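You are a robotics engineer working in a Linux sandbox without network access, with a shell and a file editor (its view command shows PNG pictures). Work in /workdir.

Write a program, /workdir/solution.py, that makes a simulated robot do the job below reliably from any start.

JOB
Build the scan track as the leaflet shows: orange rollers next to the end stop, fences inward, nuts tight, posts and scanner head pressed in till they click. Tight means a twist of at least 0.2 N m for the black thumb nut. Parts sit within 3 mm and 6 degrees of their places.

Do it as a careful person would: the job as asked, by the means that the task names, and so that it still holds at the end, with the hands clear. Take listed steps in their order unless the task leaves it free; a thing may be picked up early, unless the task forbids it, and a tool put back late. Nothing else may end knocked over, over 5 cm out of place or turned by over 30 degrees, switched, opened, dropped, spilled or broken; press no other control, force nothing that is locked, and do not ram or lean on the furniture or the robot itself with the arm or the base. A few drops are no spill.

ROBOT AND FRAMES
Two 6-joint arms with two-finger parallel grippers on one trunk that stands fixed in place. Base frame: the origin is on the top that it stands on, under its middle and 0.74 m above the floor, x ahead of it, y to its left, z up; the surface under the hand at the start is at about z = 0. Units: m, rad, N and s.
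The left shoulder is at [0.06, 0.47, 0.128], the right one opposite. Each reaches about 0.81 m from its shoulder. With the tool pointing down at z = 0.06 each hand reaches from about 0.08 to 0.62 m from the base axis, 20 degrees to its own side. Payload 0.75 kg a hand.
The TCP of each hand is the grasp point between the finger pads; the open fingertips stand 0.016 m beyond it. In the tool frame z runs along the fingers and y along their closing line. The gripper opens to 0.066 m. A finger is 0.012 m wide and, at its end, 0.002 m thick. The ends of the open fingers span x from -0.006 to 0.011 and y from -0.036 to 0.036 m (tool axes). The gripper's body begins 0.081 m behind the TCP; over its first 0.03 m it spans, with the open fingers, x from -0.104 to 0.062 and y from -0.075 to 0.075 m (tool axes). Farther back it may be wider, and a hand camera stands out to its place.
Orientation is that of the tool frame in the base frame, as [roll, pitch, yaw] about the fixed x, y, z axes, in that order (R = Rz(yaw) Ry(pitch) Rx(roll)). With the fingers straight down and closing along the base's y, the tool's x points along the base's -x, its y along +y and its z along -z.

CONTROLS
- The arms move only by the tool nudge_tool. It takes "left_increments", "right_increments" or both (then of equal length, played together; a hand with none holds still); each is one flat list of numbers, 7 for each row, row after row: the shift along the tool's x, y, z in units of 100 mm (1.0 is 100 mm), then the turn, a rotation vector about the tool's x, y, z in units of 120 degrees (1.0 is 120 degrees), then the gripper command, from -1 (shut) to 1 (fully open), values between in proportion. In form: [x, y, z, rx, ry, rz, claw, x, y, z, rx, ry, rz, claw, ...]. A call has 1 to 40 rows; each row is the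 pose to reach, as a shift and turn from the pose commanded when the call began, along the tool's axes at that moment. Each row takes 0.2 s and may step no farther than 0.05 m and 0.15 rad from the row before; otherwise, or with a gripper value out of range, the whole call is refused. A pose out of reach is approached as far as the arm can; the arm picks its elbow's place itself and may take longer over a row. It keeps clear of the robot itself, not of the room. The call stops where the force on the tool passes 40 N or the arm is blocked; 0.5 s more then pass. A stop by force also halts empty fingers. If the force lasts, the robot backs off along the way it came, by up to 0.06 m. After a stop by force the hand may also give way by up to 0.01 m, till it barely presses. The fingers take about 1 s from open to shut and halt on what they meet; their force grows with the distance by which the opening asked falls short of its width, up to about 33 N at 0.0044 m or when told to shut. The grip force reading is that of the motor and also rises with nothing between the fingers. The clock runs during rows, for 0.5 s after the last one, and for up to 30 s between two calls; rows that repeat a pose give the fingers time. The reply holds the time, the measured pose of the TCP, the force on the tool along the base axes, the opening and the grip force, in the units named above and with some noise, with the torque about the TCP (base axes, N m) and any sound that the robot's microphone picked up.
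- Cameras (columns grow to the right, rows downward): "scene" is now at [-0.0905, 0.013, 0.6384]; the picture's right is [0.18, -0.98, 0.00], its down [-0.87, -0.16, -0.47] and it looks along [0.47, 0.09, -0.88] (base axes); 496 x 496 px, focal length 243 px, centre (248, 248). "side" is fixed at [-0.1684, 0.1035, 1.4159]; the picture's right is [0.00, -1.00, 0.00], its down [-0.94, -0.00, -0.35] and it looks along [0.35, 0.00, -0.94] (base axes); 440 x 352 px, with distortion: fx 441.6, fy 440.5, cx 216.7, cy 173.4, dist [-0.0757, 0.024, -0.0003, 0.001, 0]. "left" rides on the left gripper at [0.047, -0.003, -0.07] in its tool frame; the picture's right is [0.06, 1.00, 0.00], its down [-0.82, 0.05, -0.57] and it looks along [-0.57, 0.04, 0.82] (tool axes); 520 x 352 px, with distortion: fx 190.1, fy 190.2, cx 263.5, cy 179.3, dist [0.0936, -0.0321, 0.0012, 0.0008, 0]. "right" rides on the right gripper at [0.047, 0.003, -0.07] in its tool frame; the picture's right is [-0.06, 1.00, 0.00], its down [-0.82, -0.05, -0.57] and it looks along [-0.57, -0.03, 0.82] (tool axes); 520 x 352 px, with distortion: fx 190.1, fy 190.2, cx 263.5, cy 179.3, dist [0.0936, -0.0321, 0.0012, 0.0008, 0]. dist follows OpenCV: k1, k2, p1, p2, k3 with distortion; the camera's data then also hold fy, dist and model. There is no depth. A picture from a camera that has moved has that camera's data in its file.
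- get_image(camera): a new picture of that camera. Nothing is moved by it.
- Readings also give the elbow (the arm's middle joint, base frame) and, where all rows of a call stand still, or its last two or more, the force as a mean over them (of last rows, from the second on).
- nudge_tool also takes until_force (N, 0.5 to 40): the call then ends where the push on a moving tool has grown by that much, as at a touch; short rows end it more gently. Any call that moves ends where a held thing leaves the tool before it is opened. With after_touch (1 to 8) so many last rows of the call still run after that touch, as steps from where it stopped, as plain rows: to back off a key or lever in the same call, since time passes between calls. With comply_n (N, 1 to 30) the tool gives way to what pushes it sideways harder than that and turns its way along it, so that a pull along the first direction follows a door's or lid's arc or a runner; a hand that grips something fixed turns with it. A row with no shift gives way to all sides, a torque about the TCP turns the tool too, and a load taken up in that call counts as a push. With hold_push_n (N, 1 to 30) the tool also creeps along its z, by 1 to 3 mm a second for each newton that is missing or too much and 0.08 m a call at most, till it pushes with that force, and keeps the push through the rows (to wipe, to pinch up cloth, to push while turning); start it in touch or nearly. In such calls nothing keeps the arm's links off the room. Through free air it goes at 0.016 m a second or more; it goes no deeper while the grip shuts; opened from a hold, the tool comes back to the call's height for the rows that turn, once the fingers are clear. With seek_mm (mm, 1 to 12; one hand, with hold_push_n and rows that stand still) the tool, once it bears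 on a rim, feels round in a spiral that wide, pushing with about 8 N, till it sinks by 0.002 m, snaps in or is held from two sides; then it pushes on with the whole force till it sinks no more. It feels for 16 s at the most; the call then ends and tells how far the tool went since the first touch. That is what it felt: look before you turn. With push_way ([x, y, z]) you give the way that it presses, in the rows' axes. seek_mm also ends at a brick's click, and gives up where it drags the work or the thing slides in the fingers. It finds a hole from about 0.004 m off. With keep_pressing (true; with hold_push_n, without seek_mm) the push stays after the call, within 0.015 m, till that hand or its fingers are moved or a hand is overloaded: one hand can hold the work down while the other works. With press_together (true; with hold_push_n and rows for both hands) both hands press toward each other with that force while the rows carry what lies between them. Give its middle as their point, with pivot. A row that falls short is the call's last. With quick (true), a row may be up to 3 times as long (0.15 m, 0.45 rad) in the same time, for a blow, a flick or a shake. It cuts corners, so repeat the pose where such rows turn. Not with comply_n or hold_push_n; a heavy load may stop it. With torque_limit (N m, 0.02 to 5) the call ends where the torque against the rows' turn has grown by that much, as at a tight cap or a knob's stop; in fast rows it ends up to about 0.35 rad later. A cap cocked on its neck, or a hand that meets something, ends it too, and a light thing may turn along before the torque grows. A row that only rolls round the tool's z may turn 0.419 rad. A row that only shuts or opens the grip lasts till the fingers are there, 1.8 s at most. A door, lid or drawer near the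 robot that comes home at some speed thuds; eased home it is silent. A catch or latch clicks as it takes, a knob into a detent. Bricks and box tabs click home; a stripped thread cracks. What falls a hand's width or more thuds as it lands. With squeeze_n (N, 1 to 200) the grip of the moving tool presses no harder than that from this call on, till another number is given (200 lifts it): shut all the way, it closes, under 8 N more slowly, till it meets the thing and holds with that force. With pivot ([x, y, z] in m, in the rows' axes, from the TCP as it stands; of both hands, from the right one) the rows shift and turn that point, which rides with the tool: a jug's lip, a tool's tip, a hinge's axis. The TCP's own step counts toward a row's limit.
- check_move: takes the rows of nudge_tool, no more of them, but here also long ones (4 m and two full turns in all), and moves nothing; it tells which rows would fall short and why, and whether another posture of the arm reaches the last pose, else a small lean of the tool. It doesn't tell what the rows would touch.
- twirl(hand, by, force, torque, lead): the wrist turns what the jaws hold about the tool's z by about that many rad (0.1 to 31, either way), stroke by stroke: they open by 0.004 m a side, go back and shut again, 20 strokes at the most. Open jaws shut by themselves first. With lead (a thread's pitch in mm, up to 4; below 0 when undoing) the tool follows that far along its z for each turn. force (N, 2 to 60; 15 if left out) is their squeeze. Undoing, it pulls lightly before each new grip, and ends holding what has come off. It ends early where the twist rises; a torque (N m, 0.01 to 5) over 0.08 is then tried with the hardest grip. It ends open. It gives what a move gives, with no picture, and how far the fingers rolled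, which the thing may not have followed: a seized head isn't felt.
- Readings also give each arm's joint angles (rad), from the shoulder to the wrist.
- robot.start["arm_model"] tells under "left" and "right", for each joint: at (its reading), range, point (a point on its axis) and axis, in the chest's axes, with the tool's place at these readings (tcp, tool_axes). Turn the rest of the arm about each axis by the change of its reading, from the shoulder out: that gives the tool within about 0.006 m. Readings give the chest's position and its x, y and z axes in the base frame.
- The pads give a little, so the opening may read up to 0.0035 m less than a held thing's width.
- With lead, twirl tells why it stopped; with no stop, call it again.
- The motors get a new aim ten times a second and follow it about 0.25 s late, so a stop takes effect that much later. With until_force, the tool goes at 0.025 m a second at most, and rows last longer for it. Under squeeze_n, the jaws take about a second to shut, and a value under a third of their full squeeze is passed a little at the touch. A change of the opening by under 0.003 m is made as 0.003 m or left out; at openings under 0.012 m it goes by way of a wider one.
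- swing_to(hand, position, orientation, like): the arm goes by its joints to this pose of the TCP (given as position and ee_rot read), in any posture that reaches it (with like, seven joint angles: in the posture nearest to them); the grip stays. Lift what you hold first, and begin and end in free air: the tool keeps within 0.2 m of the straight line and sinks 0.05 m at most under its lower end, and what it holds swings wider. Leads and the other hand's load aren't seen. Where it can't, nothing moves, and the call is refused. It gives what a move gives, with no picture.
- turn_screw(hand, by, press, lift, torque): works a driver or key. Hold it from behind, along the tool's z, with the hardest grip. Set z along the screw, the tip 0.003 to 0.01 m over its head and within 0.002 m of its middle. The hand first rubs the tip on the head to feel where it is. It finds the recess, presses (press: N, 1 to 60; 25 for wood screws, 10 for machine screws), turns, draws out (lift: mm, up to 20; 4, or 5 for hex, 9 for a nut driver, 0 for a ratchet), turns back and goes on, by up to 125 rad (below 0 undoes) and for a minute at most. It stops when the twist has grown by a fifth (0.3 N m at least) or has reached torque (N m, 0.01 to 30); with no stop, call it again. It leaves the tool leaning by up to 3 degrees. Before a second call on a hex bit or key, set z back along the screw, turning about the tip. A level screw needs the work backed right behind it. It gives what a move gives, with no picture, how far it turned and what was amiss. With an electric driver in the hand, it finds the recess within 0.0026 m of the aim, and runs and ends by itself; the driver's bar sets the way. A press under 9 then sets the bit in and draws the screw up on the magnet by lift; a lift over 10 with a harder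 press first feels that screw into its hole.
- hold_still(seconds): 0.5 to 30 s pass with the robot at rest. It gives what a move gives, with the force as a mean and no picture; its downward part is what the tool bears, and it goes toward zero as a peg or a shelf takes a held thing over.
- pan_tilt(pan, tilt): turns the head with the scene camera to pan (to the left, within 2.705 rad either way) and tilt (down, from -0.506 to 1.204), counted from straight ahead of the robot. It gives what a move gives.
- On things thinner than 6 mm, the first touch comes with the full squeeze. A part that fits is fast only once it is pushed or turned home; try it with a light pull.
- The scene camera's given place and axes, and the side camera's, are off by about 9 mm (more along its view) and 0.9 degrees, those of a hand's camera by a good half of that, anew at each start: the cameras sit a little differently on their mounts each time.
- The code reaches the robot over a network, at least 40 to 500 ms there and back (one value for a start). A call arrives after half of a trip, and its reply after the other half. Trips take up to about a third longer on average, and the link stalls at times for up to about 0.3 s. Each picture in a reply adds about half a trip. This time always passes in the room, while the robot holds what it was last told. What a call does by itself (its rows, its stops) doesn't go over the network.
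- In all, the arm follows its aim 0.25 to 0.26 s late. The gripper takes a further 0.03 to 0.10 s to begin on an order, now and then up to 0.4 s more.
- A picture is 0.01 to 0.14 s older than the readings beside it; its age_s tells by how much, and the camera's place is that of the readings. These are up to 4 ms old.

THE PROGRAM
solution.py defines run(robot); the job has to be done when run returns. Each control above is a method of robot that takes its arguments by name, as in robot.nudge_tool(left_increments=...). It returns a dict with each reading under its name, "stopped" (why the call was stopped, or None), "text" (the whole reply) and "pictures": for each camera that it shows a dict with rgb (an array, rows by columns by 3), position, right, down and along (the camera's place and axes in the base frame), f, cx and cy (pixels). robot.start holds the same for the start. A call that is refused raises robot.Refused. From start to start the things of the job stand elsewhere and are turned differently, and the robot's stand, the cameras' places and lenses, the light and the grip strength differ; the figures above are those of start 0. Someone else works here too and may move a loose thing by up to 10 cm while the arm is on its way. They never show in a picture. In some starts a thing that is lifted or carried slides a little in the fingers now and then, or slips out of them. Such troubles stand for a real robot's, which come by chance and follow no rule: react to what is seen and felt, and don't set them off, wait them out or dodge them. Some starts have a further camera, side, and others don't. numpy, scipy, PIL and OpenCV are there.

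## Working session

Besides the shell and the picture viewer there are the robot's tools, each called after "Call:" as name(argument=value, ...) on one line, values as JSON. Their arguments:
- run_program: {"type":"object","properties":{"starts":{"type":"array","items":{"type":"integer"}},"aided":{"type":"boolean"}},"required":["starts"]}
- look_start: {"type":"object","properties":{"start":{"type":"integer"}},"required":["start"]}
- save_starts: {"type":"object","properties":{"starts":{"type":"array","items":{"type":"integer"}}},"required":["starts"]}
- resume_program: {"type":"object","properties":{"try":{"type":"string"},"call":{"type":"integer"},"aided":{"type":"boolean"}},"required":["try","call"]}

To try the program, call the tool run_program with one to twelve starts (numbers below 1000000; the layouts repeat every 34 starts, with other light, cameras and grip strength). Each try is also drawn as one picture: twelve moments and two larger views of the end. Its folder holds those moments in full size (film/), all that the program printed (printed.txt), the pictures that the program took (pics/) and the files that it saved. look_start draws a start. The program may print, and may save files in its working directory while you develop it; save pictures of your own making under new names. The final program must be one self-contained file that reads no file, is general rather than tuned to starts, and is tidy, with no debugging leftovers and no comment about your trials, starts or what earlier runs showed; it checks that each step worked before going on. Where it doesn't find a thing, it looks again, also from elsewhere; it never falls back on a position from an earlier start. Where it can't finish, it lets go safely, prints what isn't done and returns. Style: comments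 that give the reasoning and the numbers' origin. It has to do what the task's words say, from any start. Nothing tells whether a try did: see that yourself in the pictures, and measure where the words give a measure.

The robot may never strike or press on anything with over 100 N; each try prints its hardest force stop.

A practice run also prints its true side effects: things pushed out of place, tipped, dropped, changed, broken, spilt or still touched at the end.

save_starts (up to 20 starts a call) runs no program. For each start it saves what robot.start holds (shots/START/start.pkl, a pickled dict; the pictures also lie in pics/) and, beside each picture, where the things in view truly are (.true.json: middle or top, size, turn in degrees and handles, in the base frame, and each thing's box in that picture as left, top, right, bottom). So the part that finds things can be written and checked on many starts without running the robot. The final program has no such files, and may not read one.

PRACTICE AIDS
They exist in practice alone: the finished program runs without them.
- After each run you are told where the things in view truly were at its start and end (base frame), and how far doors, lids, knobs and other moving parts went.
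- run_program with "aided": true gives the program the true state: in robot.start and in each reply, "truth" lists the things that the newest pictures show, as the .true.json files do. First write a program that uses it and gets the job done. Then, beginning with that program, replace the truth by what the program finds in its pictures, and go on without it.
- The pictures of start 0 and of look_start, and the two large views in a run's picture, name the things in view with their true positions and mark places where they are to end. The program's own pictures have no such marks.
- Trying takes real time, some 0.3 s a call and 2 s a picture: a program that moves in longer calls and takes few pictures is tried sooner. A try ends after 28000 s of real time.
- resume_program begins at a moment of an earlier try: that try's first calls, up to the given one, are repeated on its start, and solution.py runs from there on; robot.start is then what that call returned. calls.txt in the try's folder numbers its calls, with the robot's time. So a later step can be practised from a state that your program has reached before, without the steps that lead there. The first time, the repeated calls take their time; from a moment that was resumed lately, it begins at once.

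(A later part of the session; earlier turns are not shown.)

```bash
cd /workdir && cat src/40_bench.py src/45_plan.py
```

```text
# --------------------------------------------------------------------------------- the bench

# Deviations (side, height, yaw, tilt) of a thing that lies flat where an overview showed it, of one that was just
# measured or set down, of one that may be caught on an edge, of one that fell on other things, and of the frame.
AT_REST, JUST_SEEN, ASKEW, FALLEN, STEADY = (5, 1.5, 2.5, 0.4), (2, 1.5, 1.5, 0.4), (5, 5, 4, 4), (6, 12, 4, 8), (1, 0.5, 0.3, 0.1)


class Part:
    """A thing on the bench, or a place for one. Its pose is kept relative to its carrier: a part, an arm or none."""

    def __init__(self, kind, pose, carrier=None):
        self.kind = kind
        self.doubt = AT_REST        # how well its pose is known
        self.origin = None          # the place that it last rested at
        self.seat = None            # the place on the track that it has taken
        self.rolled = 0.0           # how far it has been screwed on
        self.failures = []          # the arms and tool poses that have not worked
        self.put(pose, carrier)

    def put(self, pose, carrier):
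        self.carrier = carrier
        self.local = invert(carrier.pose) @ pose if carrier else pose

    @property
    def pose(self):
        return self.carrier.pose @ self.local if self.carrier else self.local

    def update(self, pose):
        self.put(pose, self.carrier)


def balls(radius, *axes):
    centres = lattice(*axes)
    return np.c_[centres, np.full(len(centres), radius)]


# The hand as balls (x, y, z, radius), from its stated size and from pictures: the fingers' slide,
# the two camera housings, and the wrist. The forearm's balls are given from the wrist back.
HAND_BALLS = np.r_[balls(16, (-24, 0, 24), spread(-64, 64, 18), [-93]), balls(19, (-91, -69, -47), (-12, 12), (-96, -112)),
                   balls(15, (43, 53), [0], (-73, -87)), balls(38, [0], [0], (-135, -165)), balls(58, [0], [0], [-200])]
FOREARM_BALLS = balls(42, [0], [0], spread(-300, -60, 40))


def hand_balls(gap, held=None):
    """The hand with its fingers, and with what it holds, given as (shape, pose in the tool's frame)."""
    heights = np.array([FINGERTIP, 9, 3, -4, -12, -21, -30, -40, -48, -58, -68])
    low, high, thickness = (np.interp(-heights, -FINGER[:, 0], FINGER[:, k]) for k in (1, 2, 3))
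    low, high = np.minimum(low, -6), np.maximum(high, 11)       # the tips' stated span
    fingers = [(x, side * (gap / 2 + y), heights[k], 0) for k in range(len(heights)) for side in (1, -1)
               for x in (low[k], (low[k] + high[k]) / 2, high[k]) for y in (0, thickness[k])]
    return np.r_[HAND_BALLS, fingers, shape_balls(*held) if held else np.zeros((0, 4))]


def shape_balls(shape, pose):
    some = np.concatenate([balls(radius, *[spread(m - h, m + h, 15) if h < 7 else np.linspace(m - h, m + h, 2 + int(h / 8))
                                           for m, h in zip(middle, half)]) for middle, half, radius in shape.blocks])
    return np.c_[apply(pose, some[:, :3]), some[:, 3]]


class Obstacles:
    """The rounded boxes of some things, given as (shape, pose), and the table."""

    def __init__(self, things):
        blocks = [(invert(pose @ shift(*middle)), half, radius) for shape, pose in things for middle, half, radius in shape.blocks]
        self.frames, self.halves, self.radii = map(np.array, zip(*blocks))

    def distances(self, points, some=slice(None)):
        frames = self.frames[some, :3]
        out = np.abs(frames[..., :3] @ points.T + frames[..., 3:]) - self.halves[some, :, None]
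        return np.sqrt((np.maximum(out, 0) ** 2).sum(1)) + np.minimum(out.max(1), 0) - self.radii[some, None]

    def clearance(self, centres, radii, table=True):
        """For each set of balls, the least distance to anything; more than 80 mm is not told exactly."""
        least = []
        for each in np.reshape(centres, (-1, len(radii), 3)):
            middle = each.mean(0, keepdims=True)
            near = self.distances(middle)[:, 0] < (norm(each - middle) + radii).max() + 80
            least.append(min((self.distances(each, near) - radii).min(initial=80),
                             (each[:, 2] - radii).min() if table else np.inf))
        return np.array(least)


def arm_balls(arm, joints, hand):
    links = arm.links(joints)
    return (np.concatenate([apply(links[-1], hand[:, :3]), apply(links[3], FOREARM_BALLS[:, :3])], -2),
            np.r_[hand[:, 3], FOREARM_BALLS[:, 3]])


def arm_room(obstacles, arm, joints, hand):
    """An arm's clearance from things and from itself. Its own limit is exactly known, and so needs 6 mm less."""
    return np.minimum(obstacles.clearance(*arm_balls(arm, joints, hand)), arm.own_room(joints) + 6)


def free_roll(obstacles, arm, joints):
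    """The wrist's widest range about its angle over which the hand's body stays clear."""
    wrists = np.arange(-2.8, 2.81, 0.1)
    room = arm_room(obstacles, arm, np.c_[np.tile(joints[:5], (len(wrists), 1)), wrists], HAND_BALLS)
    blocked = wrists[room < min(10, np.interp(joints[5], wrists, room) - 2)]
    return blocked[blocked < joints[5]].max(initial=-2.9) + 0.1, blocked[blocked > joints[5]].min(initial=2.9) - 0.1


def within_reach(points):
    """Where the job's things can lie: ahead of the trunk, between the arms' feet and their reach."""
    return (points[:, 0] > -70) & (points[:, 0] < 760) & (np.abs(points[:, 1]) < 600)


class Bench:
    """What is known of the things on the table, and moves that keep clear of them."""

    def __init__(self, robot):
        self.robot = robot
        self.arms = [Arm(robot, hand) for hand in ("left", "right")]
        self.parts, self.lost = [], []
        self.greys, self.scene_error = {}, np.eye(4)
        self.random = np.random.default_rng(0)
        self.anywhere = Shape()     # the layer that a lost part may lie in
        self.anywhere.block((-1000, -1000, -500), (1000, 1000, 70))
        # The head's pole, which leans back, and the arms' feet, as the pictures show them.
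        self.trunk = Shape()
        self.trunk.rod((0, 0, -45), 45, 90)
        for z in range(60, 600, 80):
            self.trunk.block((-0.2 * z - 30, -22, z - 55), (-0.2 * z + 30, 22, z + 55), 15)
        for arm in self.arms:
            for half, height in (((102, 45), 20), ((45, 102), 20), ((76, 76), 20)):
                self.trunk.box(np.r_[arm.foot[:2, 3] - half, 0], np.r_[arm.foot[:2, 3] + half, height])
            self.trunk.rod(np.r_[arm.foot[:2, 3], -70], 70, 260)

    def of_kind(self, *kinds):
        return [part for part in self.parts if part.kind in kinds]

    def held_by(self, arm):
        return next((part for part in self.parts if part.carrier is arm), None)

    def others(self, *left_out):
        return [(part.kind.shape, part.pose) for part in self.parts if part not in left_out]

    def obstacles(self, *left_out, wary=False):
        layer = [(self.anywhere, np.eye(4))] if wary and self.lost else []
        return Obstacles(self.others(*left_out) + [(self.trunk, np.eye(4))] + layer)

    def lose(self, part):
        if part in self.lost:
            return
        if not isinstance(part.carrier, Arm):
            part.origin = Part(part.kind, part.pose, part.carrier)
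        part.put(part.pose, None)
        self.parts.remove(part)
        self.lost.append(part)

    def find(self, part, pose, carrier=None, deviations=AT_REST):
        part.put(pose, carrier)
        part.doubt, part.failures = deviations, []
        self.lost.remove(part)
        self.parts.append(part)

    def picture(self, camera):
        data = self.robot.get_image(camera=camera)["pictures"][camera]
        arm = next((arm for arm in self.arms if arm.hand == camera), None)
        if arm:
            arm.joints = solve_joints(arm.foot, camera_pose(data) @ invert(arm.mount))
            picture = Picture(data, arm.camera())
            picture.hide(arm.pose, finger_solids(arm.gap), 4)
        else:
            picture = Picture(data, camera_pose(data) @ (self.scene_error if camera == "scene" else np.eye(4)))
            picture.hide(np.eye(4), [box for box in self.trunk.boxes() if box[:, Z].mean() < 50], 0)
            for each in self.arms:
                centres, radii = arm_balls(each, each.joints, np.r_[HAND_BALLS, balls(25, [0], (-40, 40), (-10, -50))])
                picture.hide(np.eye(4), [centre + 0.8 * radius * CUBE for centre, radius in zip(centres, radii)], 3)
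        if camera not in self.greys:
            self.greys[camera] = picture.table_grey()
        picture.grey = self.greys[camera]
        return picture

    def route(self, arm, goal):
        """Joints to pass on the way to the goal: straight if that is clear, else over the lowest clear detour."""
        part = self.held_by(arm)
        hand = hand_balls(max(arm.gap, arm.opening), part and (part.kind.shape, part.local))
        obstacles = self.obstacles(part, wary=True)
        ends = np.array([arm.joints, goal])
        tools = arm.tool(ends)
        room = arm_room(obstacles, arm, ends, hand)

        def shortfalls(path):
            """By how much a path misses the clearance it should have, and the clearance it must have."""
            joints = np.concatenate([np.linspace(a, b, 3 + int(np.abs(b - a).max() / 0.04))
                                     for a, b in zip([arm.joints] + path, path)])
            clear = arm_room(obstacles, arm, joints, hand)
            # 30 mm cover the sag and the cut corners well; the ends may be tighter, as they are.
            from_ends = apart(arm.tool(joints)[:, None], tools)
            return [(np.minimum(most, (room - 2 + slope * from_ends).min(1)) - clear).max() for most, slope in ((30, 0.3), (12, 0.1))]

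        def paths():
            yield [goal]
            climbs = []
            for lift in (0, 35, 70, 110, 160, 220):
                tops = [arm.solve_leaning(raised(tool, tools[:, 2, 3].max() + lift - tool[2, 3])) for tool in tools]
                if all(top is not None for top in tops):
                    climbs.append(tops)
                    yield tops + [goal]
            for _ in range(60 if climbs else 0):
                up, down = climbs[self.random.integers(len(climbs))]
                via = up + self.random.uniform(size=6) * (down - up) + self.random.normal(0, [0.25, 0.25, 0.25, 0.1, 0.2, 0.6])
                yield [up, np.clip(via, LOWEST_JOINTS, HIGHEST_JOINTS), down, goal]

        tried = []
        for path in paths():
            wished, needed = shortfalls(path)
            if wished <= 0:
                return path
            if needed <= 0:
                tried.append((wished + 0.1 * len(tried), path))
        if not tried:
            raise Trouble(f"no clear way for the {arm.hand} arm")
        return min(tried, key=lambda entry: entry[0])[1]

    def travel(self, arm, goal):
        """Bring an arm to these joints through free air, with the other one out of the way."""
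        for other in self.arms:
            if other is not arm:
                self.park(other)
        arm.fix_aim()
        arm.sweep(self.route(arm, goal), 0.6 if self.held_by(arm) else 1.0)

    def park(self, arm):
        if np.abs(arm.joints - arm.parking).max() > 0.1:
            arm.fix_aim()
            arm.sweep(self.route(arm, arm.parking), 1.0)

    def viewpoints(self, arm, targets, nearest, farthest):
        """Postures of all sorts, well clear of everything, that point the hand's camera at one target each."""
        random, count = self.random, len(targets)
        cameras = (turn(Z, random.uniform(-np.pi, np.pi, count)) @ turn(Y, random.uniform(-0.6, 0.9, count))
                   @ turn(X, random.uniform(-0.5, 0.5, count)) @ DOWN @ arm.mount)
        cameras[:, :3, 3] = targets - cameras[:, :3, 2] * random.uniform(nearest, farthest, (count, 1))
        joints, allowed = arm.solve(cameras @ invert(arm.mount))
        joints = joints[allowed & (arm.tool(joints)[:, 2, 3] > 150) & (cameras[:, 2, 2] < -0.7)][:200]
        return joints[arm_room(self.obstacles(wary=True), arm, joints, hand_balls(OPEN)) > 70]


# ---------------------------------------------------------------------------------- planning

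STAND_OFF = 60          # the hand looks from this far behind its grasp
HOVER = 18              # and carries a part to this height over its first touch
RELAY_COST = 10         # what setting a part down on the way is worth, in the costs below
UNCHECKED = 1.5         # the cost put on a grasp whose clearance is not yet known


def lift_from(kind, carrier):
    """How far a part must go straight up from a carrier, or from the table, to be free."""
    return HOVER + (kind.first_touch if carrier else 5)


class Site:
    """What it costs one arm to hold a part at some poses: by pose, by grasp, and by way of applying the grasp.

    The ways are the turns that leave the part alike. Where it is picked off the table, they also
    include askew ones: the closing fingers then turn the part into line.
    """

    def __init__(self, bench, arm, part, poses, lift, wanted=slice(None), askew=False, seat=False, kind=None):
        kind = self.kind = kind or part.kind
        easy_tilt, self.screwing = kind.easy_tilt if seat else Kind.easy_tilt, seat and kind is NUT
        self.arm, self.obstacles, self.poses = arm, bench.obstacles(part), np.reshape(poses, (-1, 4, 4))
        skews = np.array([(0, 0, 0)] + (kind.skews if askew else []))
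        pivots = shift(*(kind.grasps @ shift(z=4))[:, :3, 3].T)[:, None]
        holds = pivots @ from_step(np.c_[0 * skews, skews * DEG]) @ invert(pivots) @ kind.grasps[:, None]
        self.holds = (kind.alike[:, None] @ holds[:, None]).reshape(len(kind.grasps), -1, 4, 4)
        self.skews = np.tile(skews, (len(kind.alike), 1))
        tools = self.poses[:, None, None] @ self.holds[wanted]
        joints, allowed = arm.solve(np.array([tools, raised(tools, lift), tools @ shift(z=-STAND_OFF)]))
        # Upright tools, bent elbows and wrists with room to roll are best. Costs of 1 are slight.
        costs = ((np.arccos(np.clip(-tools[..., 2, 2], -1, 1)) / easy_tilt) ** 2
                 + (np.maximum(0.85 - joints[..., 2].min(0), 0) / 0.2) ** 2
                 + (np.maximum(np.abs(joints[0, ..., 5]) - 2, 0) / 0.6) ** 2
                 + ((self.skews / [10, 10, 18]) ** 2).sum(1) + self.skews.any(1))
        self.costs = np.full((len(self.poses),) + self.holds.shape[:2], np.inf)
        self.costs[:, wanted] = np.where(allowed.all(0), costs + UNCHECKED, np.inf)
        for failed in [tool for failed_arm, tool in part.failures if failed_arm is arm]:
            self.costs[:, wanted] += 2 * (apart(tools, failed) < 40) * (np.abs(tools - failed)[..., :3, :3].max((-1, -2)) < 0.35)
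        # A part that was measured a little below the table has the table there.
        self.outline = shape_balls(part.kind.shape, np.eye(4))
        self.least, self.checked = self.costs.min(2), np.zeros(self.costs.shape, bool)

    def usable(self):
        return np.isfinite(self.least).any(0)

    def best(self, place, grasp):
        """The index of the best way, the tool's pose on the part, and the opening that clears the part."""
        index = place % len(self.poses), grasp, self.costs[place % len(self.poses), grasp].argmin()
        opening = self.kind.width + self.kind.spare + 0.7 * abs(self.skews[index[2], Z])
        return index, self.holds[index[1:]], min(opening, OPEN)

    def check(self, place, grasp):
        """Add the cost of being near other things, which is slow to reckon. True if it was known already."""
        index, hold, opening = self.best(place, grasp)
        if self.checked[index]:
            return True
        joints, _ = self.arm.solve(self.poses[index[0]] @ hold @ shift(z=np.array([0, -12, -30, -STAND_OFF])))
        centres, radii = arm_balls(self.arm, joints, np.unique(np.r_[hand_balls(opening), hand_balls(self.kind.width)], axis=0))
        room = self.obstacles.clearance(centres, radii, table=False).min()
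        table = min(0, (apply(self.poses[index[0]], self.outline[:, :3])[:, 2] - self.outline[:, 3]).min())
        blocked = min(room, (centres[..., 2] - radii).min() - table, self.arm.own_room(joints).min() - 6) < 1
        # The hand's body and the forearm are less exactly known than the fingers.
        room = min(room, self.obstacles.clearance(centres[:, radii > 0], radii[radii > 0]).min() / 2)
        self.costs[index] += np.inf if blocked else (max(7 - room, 0) / 2.2) ** 2 - UNCHECKED
        if self.screwing and not blocked:       # the shorter the strokes, the more of them it takes
            self.costs[index] += 12 / (free_roll(self.obstacles, self.arm, joints[0])[1] - joints[0, 5] + 0.2)
        self.checked[index], self.least[index[:2]] = True, self.costs[index[:2]].min()
        return False


class Move:
    """One arm's way to carry a part to a goal: the grasp, and the tool's pose on the part at both ends."""

    def __init__(self, cost, start, end, place, grasp):
        self.cost, self.arm, self.grasp, self.place = cost, start.arm, start.kind.grasps[grasp], place
        _, self.pick, self.opening = start.best(place, grasp)
        self.drop, self.goal = end.best(place, grasp)[1], None


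def cheapest(part, *stages, extra=0.0):
    """The first move of the best plan. Each stage lists a pair of sites for each arm; stages share a place."""
    kind = stages[0][0][0].kind
    camera_side = kind.grasps[:, :2, X] / norm(kind.grasps[:, :2, X])[:, None]
    liking = (((kind.grasps[:, :2, 3] * camera_side).sum(1) - kind.off_middle) / 30) ** 2
    body_room = Obstacles([(part.kind.shape, np.eye(4))]).clearance(apply(kind.grasps, HAND_BALLS[:, :3]), HAND_BALLS[:, 3], table=False)
    liking[body_room < 4] = np.inf
    while True:
        totals = [np.array([start.least + end.least + liking for start, end in stage]) for stage in stages]
        sums = extra + sum(total.min((0, 2)) for total in totals)
        place = sums.argmin()
        if sums[place] == np.inf:
            return None
        choices = [np.unravel_index(total[:, place].argmin(), total[:, place].shape) for total in totals]
        if all([site.check(place, grasp) for stage, (arm, grasp) in zip(stages, choices) for site in stage[arm]]):
            return Move(sums[place], *stages[0][choices[0][0]], place, choices[0][1])


def shelves(bench, part):
    """Free places to set a part down at, the best first: their poses, costs and carriers."""
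    kind, places = part.kind, []
    outline = shape_balls(kind.shape, np.eye(4))
    outline = outline[::1 + len(outline) // 60]

    def room(poses, *left_out):
        return bench.obstacles(part, *left_out).clearance(apply(poses, outline[:, :3]), outline[:, 3], table=False)

    for carrier in bench.parts:
        if carrier.kind.name == kind.shelves[0]:
            poses = carrier.pose @ kind.shelves[1]
            places += [(pose, 1.0, carrier) for pose in poses[room(poses, carrier) > -1.5]]
    x, y, yaw = bench.random.permutation(lattice(range(150, 520, 25), range(-275, 276, 25), np.arange(12) * 30 * DEG)).T
    poses = shift(x, y) @ turn(Z, yaw) @ kind.rests[0]
    places += [(pose, kind.table_cost + (max(35 - gap, 0) / 15) ** 2, None) for pose, gap in zip(poses, room(poses)) if gap > 10]
    return sorted(places, key=lambda place: place[1])[:400]


def plan(bench, part, seat):
    """The next move that brings a part to its seat: straight there, or to a place from which it goes on."""
    lift = lift_from(part.kind, seat.carrier)
    starts = [Site(bench, arm, part, part.pose, lift_from(part.kind, part.carrier), askew=not part.carrier) for arm in bench.arms]
    ends = [Site(bench, arm, part, seat.pose, lift, seat=True) for arm in bench.arms]
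    move = cheapest(part, list(zip(starts, ends)))
    if move:
        move.goal = seat
    places = shelves(bench, part) if not move or move.cost > RELAY_COST else []
    if places and any(start.usable().any() for start in starts):
        poses, costs, carriers = zip(*places)
        middles = [Site(bench, arm, part, poses, lift, start.usable() | end.usable())
                   for arm, start, end in zip(bench.arms, starts, ends)]
        relay = cheapest(part, list(zip(starts, middles)), list(zip(middles, ends)), extra=RELAY_COST + np.array(costs))
        if relay and (not move or relay.cost < move.cost):
            move = relay
            move.goal = Part(part.kind, poses[relay.place], carriers[relay.place])
    return move


def plan_fastening(bench, part):
    """The hand and grasp to press a seated part home with, or to tighten it."""
    sites = [Site(bench, arm, part, part.pose, 0, seat=True, kind=part.kind.pressed) for arm in bench.arms]
    return cheapest(part, list(zip(sites, sites)))


def plan_set_down(bench, part, arm, spoilt):
    """Where to put a part down as it lies in the fingers: where it came from, or else on a free place."""
    held = copy.copy(part.kind)
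    held.grasps = invert(part.local)[None]
    places = [(part.origin.pose, 0.0, part.origin.carrier)] + shelves(bench, part)
    poses, costs, carriers = zip(*places)
    site = Site(bench, arm, part, poses, lift_from(part.kind, True), kind=held)
    costs = np.add(costs, [apart(pose, part.pose) / 100 + 100 * any(apart(pose, each.pose) < 20 for each in spoilt) for pose in poses])
    move = cheapest(part, [(site, site)], extra=costs)
    if move:
        move.goal = Part(part.kind, poses[move.place], carriers[move.place])
    return move
```

```bash
cd /workdir && cat src/50_survey.py
```

```text
# -------------------------------------------------------------------- survey and calibration

HEAD_VIEWS = ((0.1, 1.0), (0.55, 1.0), (-0.4, 1.0), (0.1, 1.2))     # pan and tilt; the first shows the whole bench


def overviews(bench):
    """Pictures of the whole bench with the arms parked: from the head, turned several ways, and from the side."""
    for arm in bench.arms:
        bench.park(arm)
    for pan, tilt in HEAD_VIEWS:
        bench.robot.pan_tilt(pan=pan, tilt=tilt)
        yield bench.picture("scene")
    if "side" in bench.robot.start["pictures"]:
        yield bench.picture("side")


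def stock(bench, holder, picture):
    """Add what a holder starts with: rollers, of which the two most orange are such, or the posts and the head."""
    if holder.kind is TRAY:
        poses = holder.pose @ shift(TRAY_PLACES, 0, TRAY_AXLES) @ turn(Z, np.pi / 2)
        ranks = np.argsort(np.argsort(-colour_score(picture, ORANGE, poses)))
        bench.parts += [Part(ORANGE if rank < 2 else STEEL, pose, holder) for rank, pose in zip(ranks, poses)]
    if holder.kind is STAND:
        bench.parts += [Part(POST if y else HEAD, holder.pose @ shift(0, y, STAND_TOP), holder) for y in STAND_PLACES]
        bench.lose(bench.of_kind(HEAD)[0])      # it may lie beside the stand, which only a close look tells


def covered(parts, points):
    return np.any([part.kind.overlap(part.pose, shift(*points.T)) for part in parts] + [np.zeros(len(points))], axis=0)


def on_table(bench, picture, part, count):
    """Fits of things like a lost part on the bare table."""
    kind = part.kind if part.origin else {TRAY: FULL_TRAY, STAND: FULL_STAND}.get(part.kind, part.kind)
    flat = bench.of_kind(FRAME, TRAY, STAND, LEAFLET, BEAM, part.kind)
    return detect(picture, kind, kind.rests, count, lambda points: within_reach(points) & ~covered(flat, points), bench.others())


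def survey(bench, frame=None):
    """Find everything anew, but for a frame that is given. What the overviews do not show stays on the list of lost things."""
    kinds = [FRAME] * (not frame) + [LEAFLET, TRAY, STAND] + [RAIL] * 2 + [STOP, BEAM] + [NUT] * 4
    bench.parts, bench.lost = [frame] if frame else [], [Part(kind, shift(350)) for kind in kinds]
    for picture in overviews(bench):
        for kind in dict.fromkeys(kinds):       # large things first, so that small ones are not looked for on them
            lost = [part for part in bench.lost if part.kind is kind]
            for part, fit in zip(lost, on_table(bench, picture, lost[0], len(lost)) if lost else ()):
                bench.find(part, fit.pose)
                stock(bench, part, picture)
        if not any(part.kind in kinds for part in bench.lost):
            break
    bench.lost = [part for part in bench.lost if part.kind is not LEAFLET]      # it is only something to keep clear of
    if not bench.of_kind(FRAME):
        raise Trouble("the track frame was not found")


class Calibration:
    """Both arms' errors and the frame's place (x, y, yaw), fitted to the hand cameras' views of the frame."""

    def __init__(self, bench):
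        self.bench, self.frame = bench, bench.of_kind(FRAME)[0]
        self.surveyed = shift(*self.frame.pose[:2, 3]) @ turn(Z, np.arctan2(*self.frame.pose[1::-1, 0])) @ FRAME.rests[0]
        self.scale = np.r_[ARM_DOUBT, ARM_DOUBT, 12, 12, 2 * DEG]
        self.state, self.covariance = np.zeros(len(self.scale)), np.eye(len(self.scale))
        self.views = {arm: [] for arm in bench.arms}

    def unpack(self, state):
        values = state * self.scale
        errors = dict(zip(self.bench.arms, np.split(values[:-3], 2)))
        return errors, self.surveyed @ shift(*values[-3:-1]) @ turn(Z, values[-1])

    def frame_in_camera(self, arm, joints, state):
        errors, frame = self.unpack(state)
        return invert(arm.camera(joints, errors[arm])) @ frame

    def slopes(self, arm, joints):
        """How the frame's pose in the camera depends on the state."""
        here = self.frame_in_camera(arm, joints, self.state)
        return np.stack([step_between(here, self.frame_in_camera(arm, joints, self.state + nudge)) / 0.01
                         for nudge in 0.01 * np.eye(len(self.state))], -1)

    def misses(self, state):
        misses = [state]
        for arm, views in self.views.items():
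            if views:
                joints, seen, weights = map(np.array, zip(*views))
                steps = (weights @ step_between(seen, self.frame_in_camera(arm, joints, state))[..., None])[..., 0]
                # A view that fits none of the others loses its say.
                misses.append((steps / (1 + (steps ** 2).sum(1, keepdims=True) / 40) ** 0.25).ravel())
        return np.concatenate(misses)

    def view(self, arm, joints):
        self.bench.travel(arm, joints)
        picture = self.bench.picture(arm.hand)
        slopes = self.slopes(arm, arm.joints)
        floor = doubt(self.frame.pose, 0.35, 0.35, 0.1, 0.1)       # what the error model leaves unexplained
        fit = measure(picture, FRAME, self.frame.pose, 1.5 * slopes @ self.covariance @ slopes.T + 9 * floor,
                      self.bench.others(self.frame))
        if fit.score < FRAME.least_fit:
            return
        noise = np.linalg.inv(fit.information + 1e-6 * np.eye(6)) + floor
        self.views[arm].append((arm.joints, invert(picture.pose) @ fit.pose, np.linalg.cholesky(np.linalg.inv(noise)).T))
        result = least_squares(self.misses, self.state, method="lm", xtol=1e-3)
        self.state, self.covariance = result.x, np.linalg.inv(result.jac.T @ result.jac)
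        errors, frame = self.unpack(self.state)
        self.frame.update(frame)
        for each, error in errors.items():
            each.error = error

    def run(self, wanted=8):
        for arm in self.bench.arms:
            targets = apply(self.frame.pose, np.random.default_rng(1).uniform(-1, 1, (1500, 3)) * [110, 50, 0])
            joints = self.bench.viewpoints(arm, targets, 230, 400)
            for tried in range(len(joints)):
                if len(self.views[arm]) == wanted or tried > len(self.views[arm]) + 3:
                    break
                # Take the view that tells most, for the least travel.
                slopes = self.slopes(arm, joints) / np.repeat([0.5, 0.15 * DEG], 3)[:, None]
                gain = np.linalg.slogdet(np.eye(6) + slopes @ self.covariance @ np.swapaxes(slopes, 1, 2))[1]
                best = np.argmax(gain - 0.3 * np.abs(joints - arm.joints).max(1))
                self.view(arm, joints[best])
                joints = np.delete(joints, best, 0)
            if len(self.views[arm]) < wanted - 2:
                raise Trouble(f"the {arm.hand} arm could not be calibrated")


def calibrate(bench):
    """Calibrate the arms on the frame, and the head's camera on the frame as the arms found it; then survey again."""
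    survey(bench)
    Calibration(bench).run()
    frame = bench.of_kind(FRAME)[0]
    picture = next(overviews(bench))
    fit = measure(picture, FRAME, frame.pose, doubt(frame.pose, 14, 12, 2.5, 1.2))
    if fit.score < FRAME.least_fit:
        raise Trouble("the frame is not where the hands saw it")
    bench.scene_error = bench.scene_error @ invert(picture.pose) @ frame.pose @ invert(fit.pose) @ picture.pose
    survey(bench, frame)


def close_view(bench, place, unlike=None):
    """A picture of a place from the nearer hand: a steep one, which hides least, or one from 30 degrees off another."""
    for arm in sorted(bench.arms, key=lambda arm: norm(arm.foot[:3, 3] - place)):
        joints = bench.viewpoints(arm, np.tile(place, (800, 1)), 230, 330)
        if len(joints):
            ways = arm.camera(joints)[:, :3, Z]
            costs = ways[:, Z] + bench.random.uniform(0, 0.2, len(ways))
            if unlike:
                costs += 4 * np.maximum(ways @ (place - unlike.pose[:3, 3]) / norm(place - unlike.pose[:3, 3]) - np.cos(30 * DEG), 0)
            arm.opening = OPEN
            bench.travel(arm, joints[costs.argmin()])
            return bench.picture(arm.hand)
    return None


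def sightings(bench, picture, part):
    """Where a picture suggests that a lost part is: fits, each with its carrier and its deviations."""
    kind, place = part.kind, part.origin
    if place:       # it may only have been hard to see, or have dropped back to where it was taken from
        fit = measure(picture, kind, place.pose, doubt(place.pose, *ASKEW), bench.others(), kind.slides)
        if fit.clear(kind):
            yield fit, place.carrier, ASKEW
    for fit in on_table(bench, picture, part, 2):
        yield fit, None, AT_REST
    if place:       # it may have fallen on the frame, the tray or the stand, where its like must not pass for it
        picture = copy.copy(picture)
        picture.hidden = picture.hidden.copy()
        for other in bench.of_kind(kind):
            picture.hide(other.pose, kind.shape.boxes(), 1)
        below, rests = bench.of_kind(FRAME, TRAY, STAND, BEAM), [raised(kind.rests[0], level) for level in (20, 50)]
        for fit in detect(picture, kind, rests, 2, lambda points: covered(below, points), bench.others(), FALLEN):
            yield fit, None, FALLEN


def search_for(bench, part):
    """Look all over the bench for a lost part, first where it was last known to be. A find has to show from two sides."""
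    kind, hint, refuted = part.kind, part.pose[:3, 3] * [1, 1, 0], []
    everywhere = sorted(lattice((150, 450), (-450, -150, 150, 450), [0]), key=lambda place: norm(place - hint))
    pictures = itertools.chain((close_view(bench, hint) for _ in range(3)), overviews(bench),
                               (close_view(bench, place) for place in everywhere))
    for picture in filter(None, pictures):
        for first, carrier, deviations in sightings(bench, picture, part):
            if sum(apart(first.pose, pose) < 15 for pose in refuted) > 1:
                continue
            # What the first picture told holds, but for the error of its camera's place.
            before = np.linalg.inv(first.information + np.linalg.inv(doubt(first.pose, *deviations))) + doubt(first.pose, *AT_REST)
            second = close_view(bench, apply(first.pose, kind.patches[0][2]).mean(0), picture)
            fit = second and measure(second, kind, first.pose, before, bench.others(), kind.slides)
            if fit and fit.clear(kind) and not any(apart(fit.pose, other.pose) < 15 for other in bench.of_kind(kind)):
                # A holder that was only pushed aside keeps its ends, and so the order of what it holds.
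                turned = kind is STAND and fit.pose[:3, X] @ part.pose[:3, X] < 0
                bench.find(part, fit.pose @ HALF_TURNS[int(turned)], carrier, JUST_SEEN if deviations is AT_REST else ASKEW)
                return None if part.origin else stock(bench, part, second)
            refuted.append(first.pose)
    raise Trouble(f"the {kind.name} was not found")


def search(bench):
    while bench.lost:
        search_for(bench, bench.lost[0])
```

```bash
cd /workdir && cat src/60_job.py
```

```text
# ----------------------------------------------------------------------------------- the job

HARDEST_PUSH = 34.0     # N; a push fit takes up to 25, and a call stops at 40
TIGHT = 0.36            # N m: the 0.2 asked for, 0.08 that a free nut reads, and as much again to spare
NUT_TRAVEL, NUT_PITCH = 8.4, 1.25       # from where a nut rests on its stud down to the rail; per turn
# Where a blocked part is tried next: on a sunflower spiral. Its chamfers catch it from about 2 mm off.
PECKS = [(0, 0)] + [0.85 * np.sqrt(k) * np.array([np.cos(2.4 * k), np.sin(2.4 * k)]) for k in range(17)]


def sits(part, place):
    """A part that is caught on an edge stands 10 mm or more too high there; pictures tell heights to 2 mm."""
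    kind = part.kind
    misses = apply(part.pose, kind.probes) - apply(place.pose @ kind.alike, kind.probes)
    misses = misses[norm(misses).max(1).argmin()]
    log('  misfit %.1f %.1f' % (norm(misses[:, :2]).max(), misses[:, Z].max()))
    return norm(misses[:, :2]).max() < 4.5 and misses[:, Z].max() < 5.5 + kind.proud


def height_left(part):
    """How far a part that stands in its seat still has to go down."""
    if part.kind is NUT:
        return max(NUT_TRAVEL - NUT_PITCH * part.rolled / (2 * np.pi), 0.5)
    return np.clip(part.pose[Z, 3] - part.seat.pose[Z, 3], 0, part.kind.proud + 1)


class Job:
    def __init__(self, robot):
        self.bench = Bench(robot)
        self.seats = []         # those still to fill, in the leaflet's order
        self.trying = None      # the part, the arm and the tool poses of the move under way

    # Looking

    def see(self, picture, part, near, wide, sinkings=(0,), slides=()):
        """Measure a part near its known pose, searching wider and lower if need be; False if it does not show."""
        kind, others = part.kind, self.bench.others(part)
        fit = measure(picture, kind, part.pose, near, others)
        if fit.support.min() < 0.4:
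            # A wide search always finds some edges, so what it finds has to be clearly better.
            other = max((measure(picture, kind, raised(part.pose, -depth), wide, others, slides) for depth in sinkings),
                        key=lambda each: each.support.mean())
            if other.support.mean() > fit.support.mean() + 0.05 and other.score > kind.least_fit + 0.08:
                fit = other
        if fit.score < kind.least_fit:
            return False
        part.update(fit.pose)
        return True

    def see_carrier(self, picture, carrier):
        """Measuring what a part rests on, or is to, takes out what error the arm has in this posture."""
        if not carrier or carrier.kind is TRAY:     # the tray's notched walls are only roughly modelled
            return
        self.see_carrier(picture, carrier.carrier)
        deviations = STEADY if carrier.kind is FRAME else carrier.doubt
        fit = measure(picture, carrier.kind, carrier.pose, doubt(carrier.pose, *deviations), self.bench.others(carrier))
        if fit.score > carrier.kind.least_fit:
            carrier.update(fit.pose)
        elif fit.points > 80 and fit.support.mean() < 0.26 and not carrier.carrier:
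            self.bench.lose(carrier)
            raise Trouble(f"the {carrier.kind.name} is not where it was")

    def see_lying(self, arm, part):
        picture = self.bench.picture(arm.hand)
        self.see_carrier(picture, part.carrier)
        seen = self.see(picture, part, doubt(part.pose, *part.doubt), doubt(part.pose, *ASKEW), slides=part.kind.slides)
        if part.seat:       # then its carrier tells best where it is
            part.update(part.seat.pose @ shift(z=height_left(part)))
        elif not seen:
            self.bench.lose(part)
            raise Trouble(f"a {part.kind.name} is not where it was")

    def see_held(self, arm, part, carrier):
        """Measure a part in the fingers, which fix it well only along their closing line: it may slide and swivel."""
        if not arm.grips(part.kind.width):
            raise Trouble(f"the {part.kind.name} has left the fingers")
        picture = self.bench.picture(arm.hand)
        self.see_carrier(picture, carrier)
        axes = np.kron(np.eye(2), part.local[:3, :3].T)
        axes[:3, 3:] = part.local[:3, :3].T @ np.cross(part.local[:3, 3], np.eye(3))
        deviations = np.array([(2, 0.8, 2, 1, 3, 0.8), (7, 1.5, 7, 2.5, 12, 2.5)]) * np.repeat([1, DEG], 3)
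        return self.see(picture, part, *[axes @ np.diag(each ** 2) @ axes.T for each in deviations], sinkings=(0, 12, 24))

    # Picking and placing

    def reach_for(self, part, choose):
        """Bring the open fingers around a part by the move that choose() plans, looking at it twice on the way."""
        for _ in range(4):
            move = choose()
            if not move:
                raise Trouble(f"no hand can reach the {part.kind.name} as needed")
            log('PLAN', part.kind.name, move.arm.hand, 'cost %.1f' % move.cost, 'final', move.goal in self.seats, show(part.pose @ move.pick), move.goal and show(move.goal.pose @ move.drop))
            arm, planned = move.arm, part.pose @ move.pick
            self.trying = part, move.arm, [planned] + ([move.goal.pose @ move.drop] if move.goal else [])
            arm.opening = OPEN
            self.bench.travel(arm, arm.solve(planned @ shift(z=-STAND_OFF))[0])
            self.see_lying(arm, part)
            change = step_between(planned, part.pose @ move.pick)
            if norm(change[:3]) > 12 or norm(change[3:]) > 6 * DEG:
                continue
            arm.settle(part.pose @ move.pick @ shift(z=-36), within=2.5, tries=2)
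            self.see_lying(arm, part)
            if apart(planned, part.pose @ move.pick) > 15:
                arm.glide(arm.pose @ shift(z=-24))
                continue
            arm.opening = move.opening
            for back in (24, 10, 0):
                miss = arm.settle(part.pose @ move.pick @ shift(z=-back), within=1.5, tries=2)
                if norm(miss) > 3.5:
                    miss = arm.settle(part.pose @ move.pick @ shift(z=-back), within=2.5, tries=3)
                log('  pick', back, miss, arm.force)
                if arm.stopped or norm(miss) > 7:
                    raise Trouble(f"the fingers do not get around the {part.kind.name}")
            return move
        raise Trouble(f"the {part.kind.name} does not stay put")

    def pick(self, part, move):
        arm, kind = move.arm, part.kind
        arm.set_fingers(0)
        log('  closed', '%.1f' % arm.gap, arm.reply[arm.hand + '_finger_force'], show6(step_between(part.pose @ move.pick, arm.pose)), arm.force)
        if not arm.grips(kind.width):
            raise Trouble(f"the fingers missed the {kind.name}")
        part.origin = Part(kind, part.pose, part.carrier)
        part.put(arm.pose @ invert(move.grasp), arm)
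        if not arm.glide(raised(arm.pose, lift_from(kind, part.origin.carrier)), learn=False):
            raise Trouble(f"the {kind.name} could not be lifted: {arm.stopped}")
        log('  lifted', '%.1f' % arm.gap, arm.force)

    def lower(self, part, arm, tool, touch):
        """Lower a part in steps short enough to press only lightly on what it meets; gives how it lies from its goal."""
        probes = apply(part.local, part.kind.probes)
        for height in [touch + 9] + list(np.arange(touch + 4, -12, -4.0)):
            if height > touch:
                arm.settle(raised(tool, height), probes, within=1.0, tries=1 if height > touch + 4 else 3)
            else:
                arm.glide(raised(tool, height), learn=False)
            if not arm.grips(part.kind.width):
                raise Trouble(f"the {part.kind.name} has left the fingers")
            miss = ((arm.pose - tool) @ part.local)[:3, 3]
            log('  down %.1f' % height, miss, arm.force)
            if arm.stopped or arm.force[Z] > CONTACT + 3 * (miss[Z] > 3) or (height <= touch and miss[Z] - height > 8):
                break
        return miss

    def insert(self, part, arm, goal):
        """Lower a held part into its goal, anew and a little aside while it is blocked. A nut only meets its stud."""
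        kind, unseen = part.kind, 0
        touch = kind.first_touch if goal.carrier else 0
        for offset in PECKS:
            unseen += not self.see_held(arm, part, goal.carrier)
            if unseen > 2:
                raise Trouble(f"the {kind.name} is not seen in the fingers")
            tools = goal.pose @ kind.alike @ invert(part.local)
            tool = shift(*offset) @ tools[norm(step_between(arm.pose, tools)[:, 3:]).argmin()]
            miss = self.lower(part, arm, tool, touch)
            if self.clicked(part) or (not goal.carrier and miss[Z] < 6):
                return
            if goal.carrier and kind is NUT:
                if norm(miss[:2]) < 2 and miss[Z] < touch + 3 and self.start_thread(part, arm):
                    return
            elif miss[Z] < (touch + kind.proud) / 2:
                self.see_held(arm, part, goal.carrier)
                # What is pressed in sticks already, and lifting it again would take its carrier along.
                if sits(part, goal) or (kind.pressed and part.pose[Z, 3] < goal.pose[Z, 3] + touch - 6):
                    return
            if not arm.glide(raised(arm.pose, max(touch + 12 - miss[Z], 5)), learn=False):
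                raise Trouble(f"the {kind.name} could not be lifted again: {arm.stopped}")
            arm.fix_aim()
        raise Trouble(f"the {kind.name} does not go into its place")

    def withdraw(self, arm):
        arm.glide(arm.pose @ shift(z=-30), learn=False)
        arm.opening = OPEN
        arm.glide(arm.pose @ shift(z=30 - STAND_OFF))

    def deliver(self, part, move):
        """Carry a held part to the move's goal and leave it there."""
        arm, goal, kind = move.arm, move.goal, part.kind
        self.bench.travel(arm, arm.solve(raised(goal.pose @ move.drop, lift_from(kind, goal.carrier)))[0])
        self.insert(part, arm, goal)
        arm.relax()
        arm.set_fingers(kind.width + kind.spare)
        part.put(goal.pose, goal.carrier)
        part.doubt = JUST_SEEN
        if goal in self.seats:
            part.update(raised(goal.pose, NUT_TRAVEL if kind is NUT else kind.proud))
            part.seat = goal if kind is NUT or self.clicked(part) else None     # the pull or the click has shown it
        self.withdraw(arm)

    def fit(self, part, seat):
        """Bring a part to its seat, by way of another place if no one grasp will do."""
        for _ in range(3):
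            move = self.reach_for(part, lambda: plan(self.bench, part, seat))
            self.pick(part, move)
            self.deliver(part, move)
            if not part.seat:
                self.see_lying(move.arm, part)
                part.seat = seat if move.goal is seat and sits(part, seat) else None
            if part.seat:
                log('RESULT', part.kind.name, show6(step_between(seat.pose, part.pose)))
                return
        raise Trouble(f"the {part.kind.name} does not sit in its seat")

    # Fastening

    def start_thread(self, part, arm):
        """Give the nut its first turn; True if a light pull then shows that the stud holds it."""
        first = arm.joints[5]
        arm.press(4 - arm.force[Z])
        arm.roll(free_roll(self.bench.obstacles(), arm, arm.joints)[1], torque_limit=0.25)
        part.rolled, start = arm.joints[5] - first, arm.pose
        log('  first turn %.2f' % part.rolled, arm.force, '%.2f' % arm.twist)
        for height in (3, 6, 9):
            arm.glide(raised(start, height), learn=False)
            log('  pull', height, '%.1f' % (arm.pose[Z, 3] - start[Z, 3]), arm.force)
            if arm.pose[Z, 3] > start[Z, 3] + 3:
                arm.glide(raised(start, 10), learn=False)
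                arm.roll(first)
                return False
            if arm.force[Z] < -CONTACT - 1:
                break
        return True

    def screw_down(self, part, arm, hold):
        """Turn a nut in long strokes till the twist rises, then in small steps till it is tight."""
        first, last = free_roll(self.bench.obstacles(), arm, arm.joints)
        for _ in range(int(60 / (last - first)) + 4):
            arm.fix_aim()
            arm.roll(first)
            joints = arm.solve(part.seat.pose @ shift(z=height_left(part)) @ hold)[0]
            tool = arm.tool(np.r_[joints[:5], first])
            miss = arm.settle(tool, within=1.2, tries=3)
            if norm(miss) > 3.5 and not arm.stopped:
                miss = arm.settle(tool, within=2.5, tries=3)
            if norm(miss) > 5 or arm.stopped:
                raise Trouble("the hand does not come to rest around a nut")
            arm.set_fingers(NUT.width)
            arm.set_fingers(0)
            log('  regrip', miss, '%.1f' % arm.gap, arm.force)
            if not arm.grips(NUT.width):
                raise Trouble("the fingers missed a nut on its stud")
            # A stop takes effect a quarter of a second late, so near the rail the strokes slow down.
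            # They then also leave the wrist room to tighten.
            end, step = (last, 0.41) if height_left(part) > 2.2 else (last - 0.15 * (last - first), 0.15)
            free = arm.roll(end, step, torque_limit=0.2)
            part.rolled += arm.joints[5] - first
            log('  stroke %.1f' % part.rolled, free, '%.2f' % arm.twist, '%.1f' % arm.gap, arm.force)
            if not free:
                arm.relax()     # after a stop the arm hangs on the nut
                # Before it has come most of the way, a nut that will not turn is not on the rail.
                if self.tighten(arm, last) and height_left(part) < 0.4 * NUT_TRAVEL:
                    return
            arm.set_fingers(NUT.width + NUT.spare)
        raise Trouble("a nut does not come tight")

    def tighten(self, arm, last):
        """On the rail, a nut takes 1.15 N m more for each rad, so a step adds 0.06. False if the fingers slip first."""
        twists, start = [0] * 5, arm.pose
        while len(twists) < 25 and arm.aim[5] < last + 0.1 and arm.roll(arm.aim[5] + 0.05):
            twists.append(arm.twist)
            log('  tighten %.3f %.2f' % (arm.joints[5], arm.twist), '%.1f' % arm.gap, '%.1f' % apart(arm.pose, start))
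            # The reading's noise is 0.025, so it takes two readings, or more of them a little lower.
            if np.mean(twists[-2:]) > TIGHT or np.mean(twists[-5:]) > TIGHT - 0.04:
                return True
            if not arm.grips(NUT.width) or apart(arm.pose, start) > 4:
                break
        return False

    def press_home(self, part, arm):
        """Push a part that stands in its seat, harder and harder, until it clicks."""
        start = arm.pose
        if part.kind.pressed.width:
            arm.set_fingers(0)
        arm.glide(raised(start, -3), learn=False)
        for _ in range(20):
            slid = arm.pose[:3, 3] - start[:3, 3]
            log('  press', slid, arm.force, '%.1f' % arm.gap)
            slipped = norm(slid[:2]) > 6 or slid[Z] < -8 - part.kind.proud
            if self.clicked(part) or arm.force[Z] > HARDEST_PUSH or slipped or not arm.press(4, -0.6 * slid[:2]):
                break

    def clicked(self, part):
        return bool(part.kind.pressed) and any(arm.clicks for arm in self.bench.arms)

    def fasten(self, part):
        move = self.reach_for(part, lambda: plan_fastening(self.bench, part))
        if part.kind is NUT:
            self.screw_down(part, move.arm, move.pick)
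        else:
            self.press_home(part, move.arm)
        move.arm.relax()
        move.arm.set_fingers(move.opening)
        self.withdraw(move.arm)
        if part.kind.pressed and not self.clicked(part):
            raise Trouble(f"the {part.kind.name} did not click")

    # The whole, and what to do when a step fails

    def set_down(self, part, arm):
        spoilt = []
        while len(spoilt) < 3 and arm.grips(part.kind.width):
            arm.glide(raised(arm.pose, 20), learn=False)
            move = plan_set_down(self.bench, part, arm, spoilt)
            if not move:
                break
            log('SET DOWN', part.kind.name, 'cost %.1f' % move.cost, show(move.goal.pose))
            try:
                return self.deliver(part, move)
            except Trouble as trouble:
                log('TROUBLE setting down', trouble)
                spoilt.append(move.goal)
                if part.carrier is not arm:
                    return

    def clear_hands(self):
        """After a trouble, leave both hands empty, open and clear of the work."""
        for arm in self.bench.arms:
            part = self.bench.held_by(arm)
            if part:
                self.set_down(part, arm)
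            if part and part.carrier is arm:
                # With no place to be had, it is lowered onto whatever lies below, and then looked for.
                while arm.grips(part.kind.width) and arm.force[Z] < CONTACT + 3 and arm.pose[Z, 3] > FINGERTIP + 4:
                    if not arm.glide(raised(arm.pose, -5), learn=False):
                        break
                self.bench.lose(part)
            if arm.opening < OPEN:
                arm.relax()
                arm.set_fingers(max(arm.opening, arm.gap + 12))
                self.withdraw(arm)

    def attempt(self, action, *arguments):
        for count in itertools.count(1):
            try:
                self.clear_hands()
                return action(*arguments)
            except Trouble as trouble:
                log('TROUBLE', trouble)
                if count == 7:
                    raise
                print(f"{trouble}; trying again")
            if self.trying:
                part, arm, tools = self.trying
                part.failures += [(arm, tool) for tool in tools]
            self.trying = None

    def fill(self, seat):
        search(self.bench)
        parts = self.bench.of_kind(seat.kind)
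        part = next((part for part in parts if part.seat is seat), None)
        if not part:
            loose = [part for part in parts if not part.seat]
            moves = [plan(self.bench, part, seat) for part in loose]
            part = loose[np.argmin([move.cost if move else np.inf for move in moves])]
            self.fit(part, seat)
        if part.kind is NUT or (part.kind.pressed and not self.clicked(part)):
            self.fasten(part)
        part.put(seat.pose, seat.carrier)
        self.trying = None

    def prepare(self):
        calibrate(self.bench)
        search(self.bench)
        for kind, base, poses in STEPS:
            carrier = self.bench.of_kind(base)[0]
            seats = [Part(kind, carrier.pose @ pose, carrier) for pose in poses]
            # The seats far from the parts come first, while the hand can still lean in over the near ones.
            self.seats += sorted(seats, key=lambda seat: -apart(seat.pose, self.bench.of_kind(kind)[0].pose))

    def build(self):
        while self.seats:
            checkpoint(self, self.seats[0].kind.name)
            for arm in self.bench.arms:
                arm.clicks = 0
            self.attempt(self.fill, self.seats[0])
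            self.seats.pop(0)

    def stand_clear(self):
        for arm in self.bench.arms:
            self.bench.park(arm)


def run(robot):
    job = Job(robot)
    try:
        job.attempt(job.prepare)
        job.build()
        print("the scan track is built")
    except Trouble as trouble:
        print(f"stopped: {trouble}. Not done:", ", ".join(seat.kind.name for seat in job.seats) or "all steps")
    try:
        job.attempt(job.stand_clear)
    except Trouble as trouble:
        print(f"the hands are not clear: {trouble}")
```

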